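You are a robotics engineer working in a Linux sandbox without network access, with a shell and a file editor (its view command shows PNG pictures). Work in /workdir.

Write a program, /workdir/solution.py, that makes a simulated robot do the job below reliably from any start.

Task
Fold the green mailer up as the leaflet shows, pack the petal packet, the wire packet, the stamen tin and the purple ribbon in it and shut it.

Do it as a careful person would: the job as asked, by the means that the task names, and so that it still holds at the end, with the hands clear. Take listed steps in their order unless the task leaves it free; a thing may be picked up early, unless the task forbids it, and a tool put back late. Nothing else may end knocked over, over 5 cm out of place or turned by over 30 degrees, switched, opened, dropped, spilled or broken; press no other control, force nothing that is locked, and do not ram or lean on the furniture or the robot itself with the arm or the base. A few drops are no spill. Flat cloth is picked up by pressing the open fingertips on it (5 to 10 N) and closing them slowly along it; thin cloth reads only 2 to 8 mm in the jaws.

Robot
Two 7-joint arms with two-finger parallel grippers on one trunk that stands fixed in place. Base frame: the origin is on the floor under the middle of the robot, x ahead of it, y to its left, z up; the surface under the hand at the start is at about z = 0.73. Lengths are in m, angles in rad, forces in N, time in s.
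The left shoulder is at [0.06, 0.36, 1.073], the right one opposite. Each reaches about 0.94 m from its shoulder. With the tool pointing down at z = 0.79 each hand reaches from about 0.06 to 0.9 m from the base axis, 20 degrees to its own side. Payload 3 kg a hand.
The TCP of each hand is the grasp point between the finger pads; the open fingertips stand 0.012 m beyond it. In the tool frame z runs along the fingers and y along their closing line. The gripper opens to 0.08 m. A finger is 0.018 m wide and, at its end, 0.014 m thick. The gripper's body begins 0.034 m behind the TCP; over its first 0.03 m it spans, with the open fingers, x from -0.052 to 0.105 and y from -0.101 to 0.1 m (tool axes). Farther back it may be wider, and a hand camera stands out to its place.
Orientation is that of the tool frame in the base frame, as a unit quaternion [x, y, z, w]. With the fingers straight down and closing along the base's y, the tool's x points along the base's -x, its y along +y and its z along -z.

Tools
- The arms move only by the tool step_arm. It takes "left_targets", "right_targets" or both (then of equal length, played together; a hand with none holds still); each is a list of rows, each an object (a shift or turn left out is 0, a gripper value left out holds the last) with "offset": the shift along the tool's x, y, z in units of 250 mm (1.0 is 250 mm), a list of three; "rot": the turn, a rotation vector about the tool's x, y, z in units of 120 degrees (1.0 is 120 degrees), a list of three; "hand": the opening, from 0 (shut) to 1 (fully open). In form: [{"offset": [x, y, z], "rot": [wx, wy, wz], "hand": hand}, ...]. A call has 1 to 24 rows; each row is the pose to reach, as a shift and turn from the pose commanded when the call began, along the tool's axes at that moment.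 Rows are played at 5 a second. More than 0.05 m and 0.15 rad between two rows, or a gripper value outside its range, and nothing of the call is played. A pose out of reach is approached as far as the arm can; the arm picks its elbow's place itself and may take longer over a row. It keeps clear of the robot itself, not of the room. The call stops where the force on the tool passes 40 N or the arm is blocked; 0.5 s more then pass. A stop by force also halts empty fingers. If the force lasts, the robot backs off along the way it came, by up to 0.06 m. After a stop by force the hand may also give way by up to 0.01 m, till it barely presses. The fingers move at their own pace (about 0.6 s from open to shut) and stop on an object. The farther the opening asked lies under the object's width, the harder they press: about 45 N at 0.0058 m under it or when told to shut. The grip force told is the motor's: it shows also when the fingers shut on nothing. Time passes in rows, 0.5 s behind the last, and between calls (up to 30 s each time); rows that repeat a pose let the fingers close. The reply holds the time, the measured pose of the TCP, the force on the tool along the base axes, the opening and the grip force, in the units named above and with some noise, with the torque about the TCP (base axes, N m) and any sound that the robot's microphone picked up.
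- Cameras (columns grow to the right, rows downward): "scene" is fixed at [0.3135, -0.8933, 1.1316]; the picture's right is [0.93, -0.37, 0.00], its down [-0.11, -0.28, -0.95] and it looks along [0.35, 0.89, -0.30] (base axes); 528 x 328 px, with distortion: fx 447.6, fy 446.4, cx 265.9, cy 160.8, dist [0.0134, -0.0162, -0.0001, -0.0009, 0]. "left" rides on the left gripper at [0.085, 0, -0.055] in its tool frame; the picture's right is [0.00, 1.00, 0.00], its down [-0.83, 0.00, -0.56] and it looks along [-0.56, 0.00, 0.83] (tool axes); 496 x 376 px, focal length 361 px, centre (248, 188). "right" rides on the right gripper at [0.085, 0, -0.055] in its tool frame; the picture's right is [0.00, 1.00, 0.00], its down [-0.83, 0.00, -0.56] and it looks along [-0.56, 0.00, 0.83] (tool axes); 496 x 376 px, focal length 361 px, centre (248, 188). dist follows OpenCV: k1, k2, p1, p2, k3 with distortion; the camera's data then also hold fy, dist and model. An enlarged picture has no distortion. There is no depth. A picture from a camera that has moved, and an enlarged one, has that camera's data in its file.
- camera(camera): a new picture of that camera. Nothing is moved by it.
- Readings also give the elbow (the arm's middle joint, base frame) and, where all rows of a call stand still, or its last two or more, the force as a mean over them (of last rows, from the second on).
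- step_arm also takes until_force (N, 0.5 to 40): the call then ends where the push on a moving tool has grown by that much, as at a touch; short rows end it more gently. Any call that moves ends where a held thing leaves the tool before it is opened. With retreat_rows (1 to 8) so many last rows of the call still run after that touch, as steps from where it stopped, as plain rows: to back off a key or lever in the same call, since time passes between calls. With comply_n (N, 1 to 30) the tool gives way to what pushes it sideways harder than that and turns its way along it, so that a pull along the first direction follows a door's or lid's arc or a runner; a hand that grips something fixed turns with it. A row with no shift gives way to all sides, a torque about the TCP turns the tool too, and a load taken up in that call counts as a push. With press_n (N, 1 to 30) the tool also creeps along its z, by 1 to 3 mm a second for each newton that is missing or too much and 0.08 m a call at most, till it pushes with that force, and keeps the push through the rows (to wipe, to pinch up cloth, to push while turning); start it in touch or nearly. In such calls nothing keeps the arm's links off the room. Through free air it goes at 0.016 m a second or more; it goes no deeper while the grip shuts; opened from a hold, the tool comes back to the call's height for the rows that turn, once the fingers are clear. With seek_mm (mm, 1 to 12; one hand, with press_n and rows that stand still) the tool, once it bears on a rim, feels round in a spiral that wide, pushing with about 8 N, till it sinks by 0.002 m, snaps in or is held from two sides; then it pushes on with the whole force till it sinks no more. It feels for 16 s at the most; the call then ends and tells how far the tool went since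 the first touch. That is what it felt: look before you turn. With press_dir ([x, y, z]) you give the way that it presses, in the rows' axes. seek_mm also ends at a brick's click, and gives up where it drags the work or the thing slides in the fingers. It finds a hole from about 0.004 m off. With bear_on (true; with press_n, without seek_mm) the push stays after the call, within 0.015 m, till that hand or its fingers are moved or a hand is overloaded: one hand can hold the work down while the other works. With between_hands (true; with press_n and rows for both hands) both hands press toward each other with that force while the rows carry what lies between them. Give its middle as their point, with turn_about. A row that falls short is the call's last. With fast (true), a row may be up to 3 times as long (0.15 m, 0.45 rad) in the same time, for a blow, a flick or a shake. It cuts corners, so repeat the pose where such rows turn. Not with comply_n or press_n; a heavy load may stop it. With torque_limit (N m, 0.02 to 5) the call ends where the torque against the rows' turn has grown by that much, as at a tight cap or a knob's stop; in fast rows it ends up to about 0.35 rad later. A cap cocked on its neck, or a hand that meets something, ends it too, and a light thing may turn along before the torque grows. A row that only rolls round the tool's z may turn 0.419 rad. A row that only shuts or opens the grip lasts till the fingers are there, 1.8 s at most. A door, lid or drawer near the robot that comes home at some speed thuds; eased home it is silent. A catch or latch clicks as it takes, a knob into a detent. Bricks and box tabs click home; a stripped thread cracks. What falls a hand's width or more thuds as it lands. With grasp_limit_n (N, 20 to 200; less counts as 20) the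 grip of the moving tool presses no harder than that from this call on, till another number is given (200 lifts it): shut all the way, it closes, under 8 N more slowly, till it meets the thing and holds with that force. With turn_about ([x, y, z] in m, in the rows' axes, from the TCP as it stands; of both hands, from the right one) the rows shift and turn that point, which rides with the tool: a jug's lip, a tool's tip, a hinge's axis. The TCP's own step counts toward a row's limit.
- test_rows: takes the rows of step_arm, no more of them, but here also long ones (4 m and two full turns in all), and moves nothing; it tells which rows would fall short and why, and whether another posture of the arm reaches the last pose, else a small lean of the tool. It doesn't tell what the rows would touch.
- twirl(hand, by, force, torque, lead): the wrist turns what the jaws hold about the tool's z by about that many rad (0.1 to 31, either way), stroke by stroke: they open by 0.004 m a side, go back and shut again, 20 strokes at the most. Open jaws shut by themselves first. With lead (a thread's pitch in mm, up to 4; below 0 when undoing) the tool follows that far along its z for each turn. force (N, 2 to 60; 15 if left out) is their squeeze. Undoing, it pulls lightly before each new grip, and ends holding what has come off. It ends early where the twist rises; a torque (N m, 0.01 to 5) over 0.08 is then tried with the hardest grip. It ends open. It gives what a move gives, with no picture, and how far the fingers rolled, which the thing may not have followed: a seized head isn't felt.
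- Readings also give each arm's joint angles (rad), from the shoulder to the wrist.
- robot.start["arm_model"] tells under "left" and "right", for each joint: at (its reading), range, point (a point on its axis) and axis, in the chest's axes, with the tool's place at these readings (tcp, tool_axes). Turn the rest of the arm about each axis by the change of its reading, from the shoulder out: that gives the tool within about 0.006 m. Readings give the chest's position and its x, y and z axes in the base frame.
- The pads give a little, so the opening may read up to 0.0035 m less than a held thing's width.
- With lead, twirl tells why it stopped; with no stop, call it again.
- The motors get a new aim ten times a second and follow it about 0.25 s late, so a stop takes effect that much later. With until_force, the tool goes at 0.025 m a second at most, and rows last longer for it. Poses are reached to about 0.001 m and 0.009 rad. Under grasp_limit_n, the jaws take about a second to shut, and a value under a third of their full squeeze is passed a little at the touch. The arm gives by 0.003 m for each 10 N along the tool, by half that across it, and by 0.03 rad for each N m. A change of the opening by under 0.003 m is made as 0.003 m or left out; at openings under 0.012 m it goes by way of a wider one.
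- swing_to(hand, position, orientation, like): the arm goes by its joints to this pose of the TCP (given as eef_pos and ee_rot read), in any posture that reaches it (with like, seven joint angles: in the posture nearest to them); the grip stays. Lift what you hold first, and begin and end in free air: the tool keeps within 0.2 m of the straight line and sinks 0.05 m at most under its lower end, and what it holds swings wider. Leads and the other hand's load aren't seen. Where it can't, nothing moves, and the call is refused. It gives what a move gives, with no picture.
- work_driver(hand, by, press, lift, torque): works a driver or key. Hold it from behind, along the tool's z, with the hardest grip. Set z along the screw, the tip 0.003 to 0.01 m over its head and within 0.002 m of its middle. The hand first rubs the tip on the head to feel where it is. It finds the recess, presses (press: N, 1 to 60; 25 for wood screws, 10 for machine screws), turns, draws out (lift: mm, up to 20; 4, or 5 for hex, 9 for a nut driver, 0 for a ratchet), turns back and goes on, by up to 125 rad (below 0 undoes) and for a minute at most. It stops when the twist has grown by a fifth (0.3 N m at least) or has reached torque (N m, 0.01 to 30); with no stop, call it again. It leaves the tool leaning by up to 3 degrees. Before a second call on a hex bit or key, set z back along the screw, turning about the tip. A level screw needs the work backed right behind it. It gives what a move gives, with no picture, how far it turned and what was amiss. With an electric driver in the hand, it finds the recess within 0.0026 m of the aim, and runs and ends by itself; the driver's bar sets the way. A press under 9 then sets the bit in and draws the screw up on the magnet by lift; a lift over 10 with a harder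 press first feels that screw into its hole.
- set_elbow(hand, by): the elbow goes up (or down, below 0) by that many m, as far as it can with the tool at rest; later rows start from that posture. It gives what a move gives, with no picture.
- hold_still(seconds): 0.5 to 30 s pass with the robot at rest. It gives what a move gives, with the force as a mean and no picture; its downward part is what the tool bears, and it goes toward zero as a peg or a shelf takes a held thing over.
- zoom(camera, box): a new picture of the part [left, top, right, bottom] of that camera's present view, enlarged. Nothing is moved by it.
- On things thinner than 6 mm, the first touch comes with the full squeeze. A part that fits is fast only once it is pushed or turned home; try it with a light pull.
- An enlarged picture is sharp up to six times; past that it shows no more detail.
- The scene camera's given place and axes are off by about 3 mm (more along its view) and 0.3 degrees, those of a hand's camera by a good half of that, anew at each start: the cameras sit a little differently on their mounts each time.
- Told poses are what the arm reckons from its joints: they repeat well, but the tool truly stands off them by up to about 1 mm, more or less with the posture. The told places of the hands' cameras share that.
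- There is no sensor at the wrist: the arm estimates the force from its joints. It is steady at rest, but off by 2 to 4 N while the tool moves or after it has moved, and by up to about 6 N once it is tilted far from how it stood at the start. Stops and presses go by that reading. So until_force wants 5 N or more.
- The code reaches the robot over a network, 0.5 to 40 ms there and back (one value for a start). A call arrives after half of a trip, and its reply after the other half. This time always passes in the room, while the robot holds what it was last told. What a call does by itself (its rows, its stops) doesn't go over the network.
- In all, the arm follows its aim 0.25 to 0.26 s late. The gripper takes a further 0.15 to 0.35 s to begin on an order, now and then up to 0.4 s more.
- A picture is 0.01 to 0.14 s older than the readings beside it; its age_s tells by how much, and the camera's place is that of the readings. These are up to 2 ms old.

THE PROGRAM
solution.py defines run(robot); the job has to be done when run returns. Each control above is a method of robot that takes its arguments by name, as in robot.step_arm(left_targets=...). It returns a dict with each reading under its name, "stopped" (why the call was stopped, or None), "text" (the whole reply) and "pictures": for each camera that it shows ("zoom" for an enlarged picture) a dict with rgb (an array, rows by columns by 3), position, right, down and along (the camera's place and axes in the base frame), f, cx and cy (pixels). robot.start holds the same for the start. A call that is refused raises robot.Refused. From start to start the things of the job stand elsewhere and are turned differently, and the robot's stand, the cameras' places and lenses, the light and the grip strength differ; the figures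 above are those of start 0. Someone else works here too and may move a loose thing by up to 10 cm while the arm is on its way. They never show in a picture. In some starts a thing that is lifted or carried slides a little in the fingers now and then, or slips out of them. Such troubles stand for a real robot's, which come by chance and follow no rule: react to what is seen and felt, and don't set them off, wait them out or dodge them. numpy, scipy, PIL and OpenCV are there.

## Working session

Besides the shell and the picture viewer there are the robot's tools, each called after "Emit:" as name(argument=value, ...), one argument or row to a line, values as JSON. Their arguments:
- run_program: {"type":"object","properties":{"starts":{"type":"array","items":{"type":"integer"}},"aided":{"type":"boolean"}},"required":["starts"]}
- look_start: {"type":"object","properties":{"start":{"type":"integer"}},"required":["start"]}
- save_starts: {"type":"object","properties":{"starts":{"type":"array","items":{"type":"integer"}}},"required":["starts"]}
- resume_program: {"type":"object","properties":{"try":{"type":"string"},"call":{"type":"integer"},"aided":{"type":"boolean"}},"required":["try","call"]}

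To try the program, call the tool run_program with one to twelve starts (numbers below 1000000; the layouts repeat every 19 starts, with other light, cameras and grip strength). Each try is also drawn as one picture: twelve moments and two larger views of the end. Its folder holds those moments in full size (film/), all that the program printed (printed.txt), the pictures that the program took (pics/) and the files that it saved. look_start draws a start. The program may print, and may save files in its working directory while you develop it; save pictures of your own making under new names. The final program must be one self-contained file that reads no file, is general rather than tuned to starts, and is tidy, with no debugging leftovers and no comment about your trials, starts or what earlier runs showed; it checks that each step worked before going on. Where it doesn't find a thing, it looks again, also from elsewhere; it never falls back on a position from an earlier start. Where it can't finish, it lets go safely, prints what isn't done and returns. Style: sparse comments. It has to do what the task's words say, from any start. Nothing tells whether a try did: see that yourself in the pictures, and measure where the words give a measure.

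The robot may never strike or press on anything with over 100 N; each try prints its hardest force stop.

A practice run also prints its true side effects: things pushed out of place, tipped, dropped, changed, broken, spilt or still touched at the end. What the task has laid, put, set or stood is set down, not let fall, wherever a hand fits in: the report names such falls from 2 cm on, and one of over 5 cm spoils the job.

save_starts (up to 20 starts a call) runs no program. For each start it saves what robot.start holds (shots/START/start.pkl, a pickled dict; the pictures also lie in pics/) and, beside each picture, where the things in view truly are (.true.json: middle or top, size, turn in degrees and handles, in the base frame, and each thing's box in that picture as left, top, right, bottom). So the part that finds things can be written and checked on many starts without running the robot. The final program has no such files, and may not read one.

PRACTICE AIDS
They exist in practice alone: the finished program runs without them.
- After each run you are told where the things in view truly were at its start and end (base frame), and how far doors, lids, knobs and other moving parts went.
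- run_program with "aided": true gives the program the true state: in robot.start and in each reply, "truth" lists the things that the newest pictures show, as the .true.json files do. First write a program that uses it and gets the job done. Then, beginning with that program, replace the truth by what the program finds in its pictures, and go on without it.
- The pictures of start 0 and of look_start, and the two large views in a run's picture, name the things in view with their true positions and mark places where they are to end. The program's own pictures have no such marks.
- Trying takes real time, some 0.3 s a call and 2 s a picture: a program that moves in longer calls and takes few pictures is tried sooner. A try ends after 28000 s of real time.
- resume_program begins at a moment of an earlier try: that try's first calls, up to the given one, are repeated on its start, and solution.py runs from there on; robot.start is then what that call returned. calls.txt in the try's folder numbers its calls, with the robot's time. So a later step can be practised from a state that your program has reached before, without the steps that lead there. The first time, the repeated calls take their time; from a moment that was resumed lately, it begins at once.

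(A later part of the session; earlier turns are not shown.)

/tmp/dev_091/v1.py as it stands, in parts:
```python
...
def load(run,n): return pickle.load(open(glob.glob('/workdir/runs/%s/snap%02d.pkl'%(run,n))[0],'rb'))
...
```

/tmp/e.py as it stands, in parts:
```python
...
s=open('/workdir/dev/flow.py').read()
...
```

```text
truly, at the start (base frame, m): green mailer middle [0.581, -0.259, 0.731], turned -125.0 degrees; petal packet middle [0.578, 0.128, 0.745], turned -105.0 degrees; green mailer inside top [0.584, -0.261, 0.733], turned -125.0 degrees; wire packet middle [0.496, 0.149, 0.744], turned -105.0 degrees; stamen tin middle [0.613, 0.263, 0.745], turned 165.0 degrees; purple ribbon middle [0.531, 0.285, 0.745], turned -15.0 degrees; parts board middle [0.554, 0.196, 0.733], turned 165.0 degrees; green mailer front wall middle [0.511, -0.21, 0.731], turned to 0.0 degrees (shut 90.0, open 0.0); green mailer back wall middle [0.651, -0.308, 0.731], turned to -0.0 degrees (shut 90.0, open 0.0); green mailer right outer wall middle [0.509, -0.361, 0.731], turned to -0.0 degrees (shut 90.0, open 0.0); green mailer left outer wall middle [0.652, -0.156, 0.731], turned to -0.0 degrees (shut 90.0, open 0.0); green mailer right front ear middle [0.445, -0.307, 0.731], turned to -0.0 degrees (shut 90.0, open 0.0); green mailer right back ear middle [0.583, -0.403, 0.731], turned to 0.0 degrees (shut 90.0, open 0.0); green mailer left front ear middle [0.579, -0.114, 0.731], turned to -0.0 degrees (shut 90.0, open 0.0); green mailer right wall top middle [0.491, -0.388, 0.731], turned to 0.0 degrees (shut 90.0, open 0.0); green mailer left back ear middle [0.717, -0.211, 0.731], turned to 0.0 degrees (shut 90.0, open 0.0)
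truly, at the end (base frame, m): green mailer right wall top middle [0.509, -0.31, 0.79], turned to 87.0 degrees (shut 90.0, open 0.0); green mailer left wall top middle [0.51, -0.124, 0.789], turned to 93.3 degrees (shut 90.0, open 0.0); green mailer right outer wall middle [0.509, -0.313, 0.761], turned to 89.5 degrees (shut 90.0, open 0.0); green mailer right lid wing middle [0.509, -0.3, 0.767], turned to 94.4 degrees (shut 90.0, open 0.0); green mailer left outer wall middle [0.51, -0.121, 0.761], turned to 89.5 degrees (shut 90.0, open 0.0); green mailer right inner wall middle [0.509, -0.306, 0.761], turned to 92.3 degrees (shut 90.0, open 0.0); green mailer left lid wing middle [0.51, -0.134, 0.767], turned to 94.2 degrees (shut 90.0, open 0.0); green mailer left inner wall middle [0.51, -0.128, 0.761], turned to 85.9 degrees (shut 90.0, open 0.0); green mailer lid middle [0.51, -0.217, 0.788], turned to 90.0 degrees (shut 90.0, open 0.0); parts board middle [0.554, 0.196, 0.733], turned 165.0 degrees; green mailer tuck flap middle [0.456, -0.217, 0.762], turned to 89.6 degrees (shut 90.0, open 0.0); green mailer back wall middle [0.565, -0.217, 0.761], turned to 91.2 degrees (shut 90.0, open 0.0); green mailer front wall middle [0.453, -0.217, 0.76], turned to 89.2 degrees (shut 90.0, open 0.0)
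truly, parts that move: green mailer front wall turns from 90 (shut) to 0 (open) degrees: 0 at the start, -2.4 to 142.6 on the way, 89.2 at the end; green mailer back wall turns from 90 (shut) to 0 (open) degrees: -0 at the start, -0 to 159.9 on the way, 91.2 at the end; green mailer right outer wall turns from 90 (shut) to 0 (open) degrees: -0 at the start, -0.1 to 90.4 on the way, 89.5 at the end; green mailer left outer wall turns from 90 (shut) to 0 (open) degrees: -0 at the start, -0 to 90.4 on the way, 89.5 at the end; green mailer right front ear turns from 90 (shut) to 0 (open) degrees: -0 at the start, -17.2 to 148.7 on the way, 89.5 at the end; green mailer right back ear turns from 90 (shut) to 0 (open) degrees: 0 at the start, -70.7 to 154.9 on the way, 89.5 at the end; green mailer left front ear turns from 90 (shut) to 0 (open) degrees: -0 at the start, -17.2 to 148.1 on the way, 89.5 at the end; green mailer right wall top turns from 90 (shut) to 0 (open) degrees: 0 at the start, 0 to 98.2 on the way, 87 at the end
The mailer is folded, packed and shut.

start 69: the program ran to its end; ended at 675 s after 357 calls; force stops 2, the hardest at 40 N; side effects: none; picture: runs/092_start69/film.png
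truly, at the start (base frame, m): green mailer middle [0.411, -0.261, 0.731], turned -108.0 degrees; petal packet middle [0.644, 0.086, 0.745], turned -94.0 degrees; green mailer inside top [0.415, -0.262, 0.733], turned -108.0 degrees; wire packet middle [0.559, 0.092, 0.744], turned -94.0 degrees; stamen tin middle [0.653, 0.226, 0.745], turned 176.0 degrees; purple ribbon middle [0.568, 0.231, 0.745], turned -4.0 degrees; green mailer lid middle [0.572, -0.314, 0.731], turned to -0.0 degrees (shut 90.0, open 0.0); green mailer back wall middle [0.493, -0.288, 0.731], turned to -0.0 degrees (shut 90.0, open 0.0); green mailer left lid wing middle [0.606, -0.214, 0.731], turned to 0.0 degrees (shut 90.0, open 0.0); parts board middle [0.608, 0.149, 0.733], turned 176.0 degrees; green mailer left back ear middle [0.528, -0.176, 0.731], turned to 0.0 degrees (shut 90.0, open 0.0); green mailer tuck flap middle [0.648, -0.34, 0.731], turned to -0.0 degrees (shut 90.0, open 0.0); green mailer right lid wing middle [0.539, -0.415, 0.731], turned to 0.0 degrees (shut 90.0, open 0.0); green mailer right back ear middle [0.454, -0.399, 0.731], turned to 0.0 degrees (shut 90.0, open 0.0); green mailer left outer wall middle [0.451, -0.142, 0.731], turned to -0.0 degrees (shut 90.0, open 0.0); green mailer left wall top middle [0.461, -0.111, 0.731], turned to 0.0 degrees (shut 90.0, open 0.0)
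truly, at the end (base frame, m): green mailer left wall top middle [0.513, -0.136, 0.789], turned to 93.5 degrees (shut 90.0, open 0.0); green mailer right wall top middle [0.511, -0.322, 0.79], turned to 87.3 degrees (shut 90.0, open 0.0); green mailer left outer wall middle [0.513, -0.133, 0.761], turned to 89.5 degrees (shut 90.0, open 0.0); green mailer left lid wing middle [0.513, -0.146, 0.768], turned to 94.7 degrees (shut 90.0, open 0.0); green mailer right outer wall middle [0.511, -0.325, 0.761], turned to 89.5 degrees (shut 90.0, open 0.0); green mailer right lid wing middle [0.511, -0.312, 0.768], turned to 94.9 degrees (shut 90.0, open 0.0); green mailer left inner wall middle [0.513, -0.14, 0.761], turned to 85.8 degrees (shut 90.0, open 0.0); green mailer right inner wall middle [0.512, -0.318, 0.761], turned to 92.0 degrees (shut 90.0, open 0.0); parts board middle [0.608, 0.149, 0.733], turned 176.0 degrees; green mailer lid middle [0.513, -0.229, 0.789], turned to 89.5 degrees (shut 90.0, open 0.0); green mailer tuck flap middle [0.458, -0.229, 0.763], turned to 90.1 degrees (shut 90.0, open 0.0); green mailer back wall middle [0.568, -0.23, 0.761], turned to 91.1 degrees (shut 90.0, open 0.0); green mailer front wall middle [0.455, -0.229, 0.76], turned to 89.3 degrees (shut 90.0, open 0.0)
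truly, parts that move: green mailer lid turns from 90 (shut) to 0 (open) degrees: -0 at the start, -4.7 to 89.5 on the way, 89.5 at the end; green mailer back wall turns from 90 (shut) to 0 (open) degrees: -0 at the start, -0 to 160.6 on the way, 91.1 at the end; green mailer left lid wing turns from 90 (shut) to 0 (open) degrees: 0 at the start, 0 to 160.9 on the way, 94.7 at the end; green mailer left back ear turns from 90 (shut) to 0 (open) degrees: 0 at the start, -72.9 to 157 on the way, 89.5 at the end; green mailer tuck flap turns from 90 (shut) to 0 (open) degrees: -0 at the start, -0 to 112.3 on the way, 90.1 at the end; green mailer right lid wing turns from 90 (shut) to 0 (open) degrees: 0 at the start, 0 to 159.5 on the way, 94.9 at the end; green mailer right back ear turns from 90 (shut) to 0 (open) degrees: 0 at the start, -72.9 to 155.3 on the way, 89.5 at the end; green mailer left outer wall turns from 90 (shut) to 0 (open) degrees: -0 at the start, -0 to 90.4 on the way, 89.5 at the end
trying to lift the front wall: a hand was stopped: stopped in row 1 (left hand): the force on the tool passed its limit at 40 N (the readings
trying to fold the front wall: a hand was stopped: stopped in row 3 (right hand): the force on the tool passed its limit at 40 N (the reading
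The mailer is folded, packed and shut.
```

```bash
cd /workdir; cp solution.py /tmp/solution_092.py; cat > dev/inside.py <<'E'
import sys,glob,json,cv2,numpy as np
ims=[]
for d in sorted(glob.glob('/workdir/runs/%s*'%sys.argv[1])):
    js=[f for f in sorted(glob.glob(d+'/pics/*_left.json')) if abs(json.load(open(f))['position'][2]-1.03)<.006 and json.load(open(f))['position'][1]<-.1]
    im=cv2.imread(js[-1][:-4]+'png')[0:230,60:400].copy(); cv2.putText(im,d.split('_')[-1],(5,220),0,.6,(255,255,255),2); ims.append(im)
while len(ims)%4: ims.append(0*ims[0])
cv2.imwrite('/tmp/s.png',np.vstack([np.hstack(ims[i:i+4]) for i in range(0,len(ims),4)]))
E
python3 dev/inside.py 092; cat runs/092_start64/printed.txt; cat runs/092_start69/printed.txt
```

```text
trying to lift the front wall: a hand was stopped: stopped in row 4 (right hand): the force on the tool passed its limit at 40 N (the reading
The mailer is folded, packed and shut.
trying to lift the front wall: a hand was stopped: stopped in row 1 (left hand): the force on the tool passed its limit at 40 N (the readings
trying to fold the front wall: a hand was stopped: stopped in row 3 (right hand): the force on the tool passed its limit at 40 N (the reading
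The mailer is folded, packed and shut.
```

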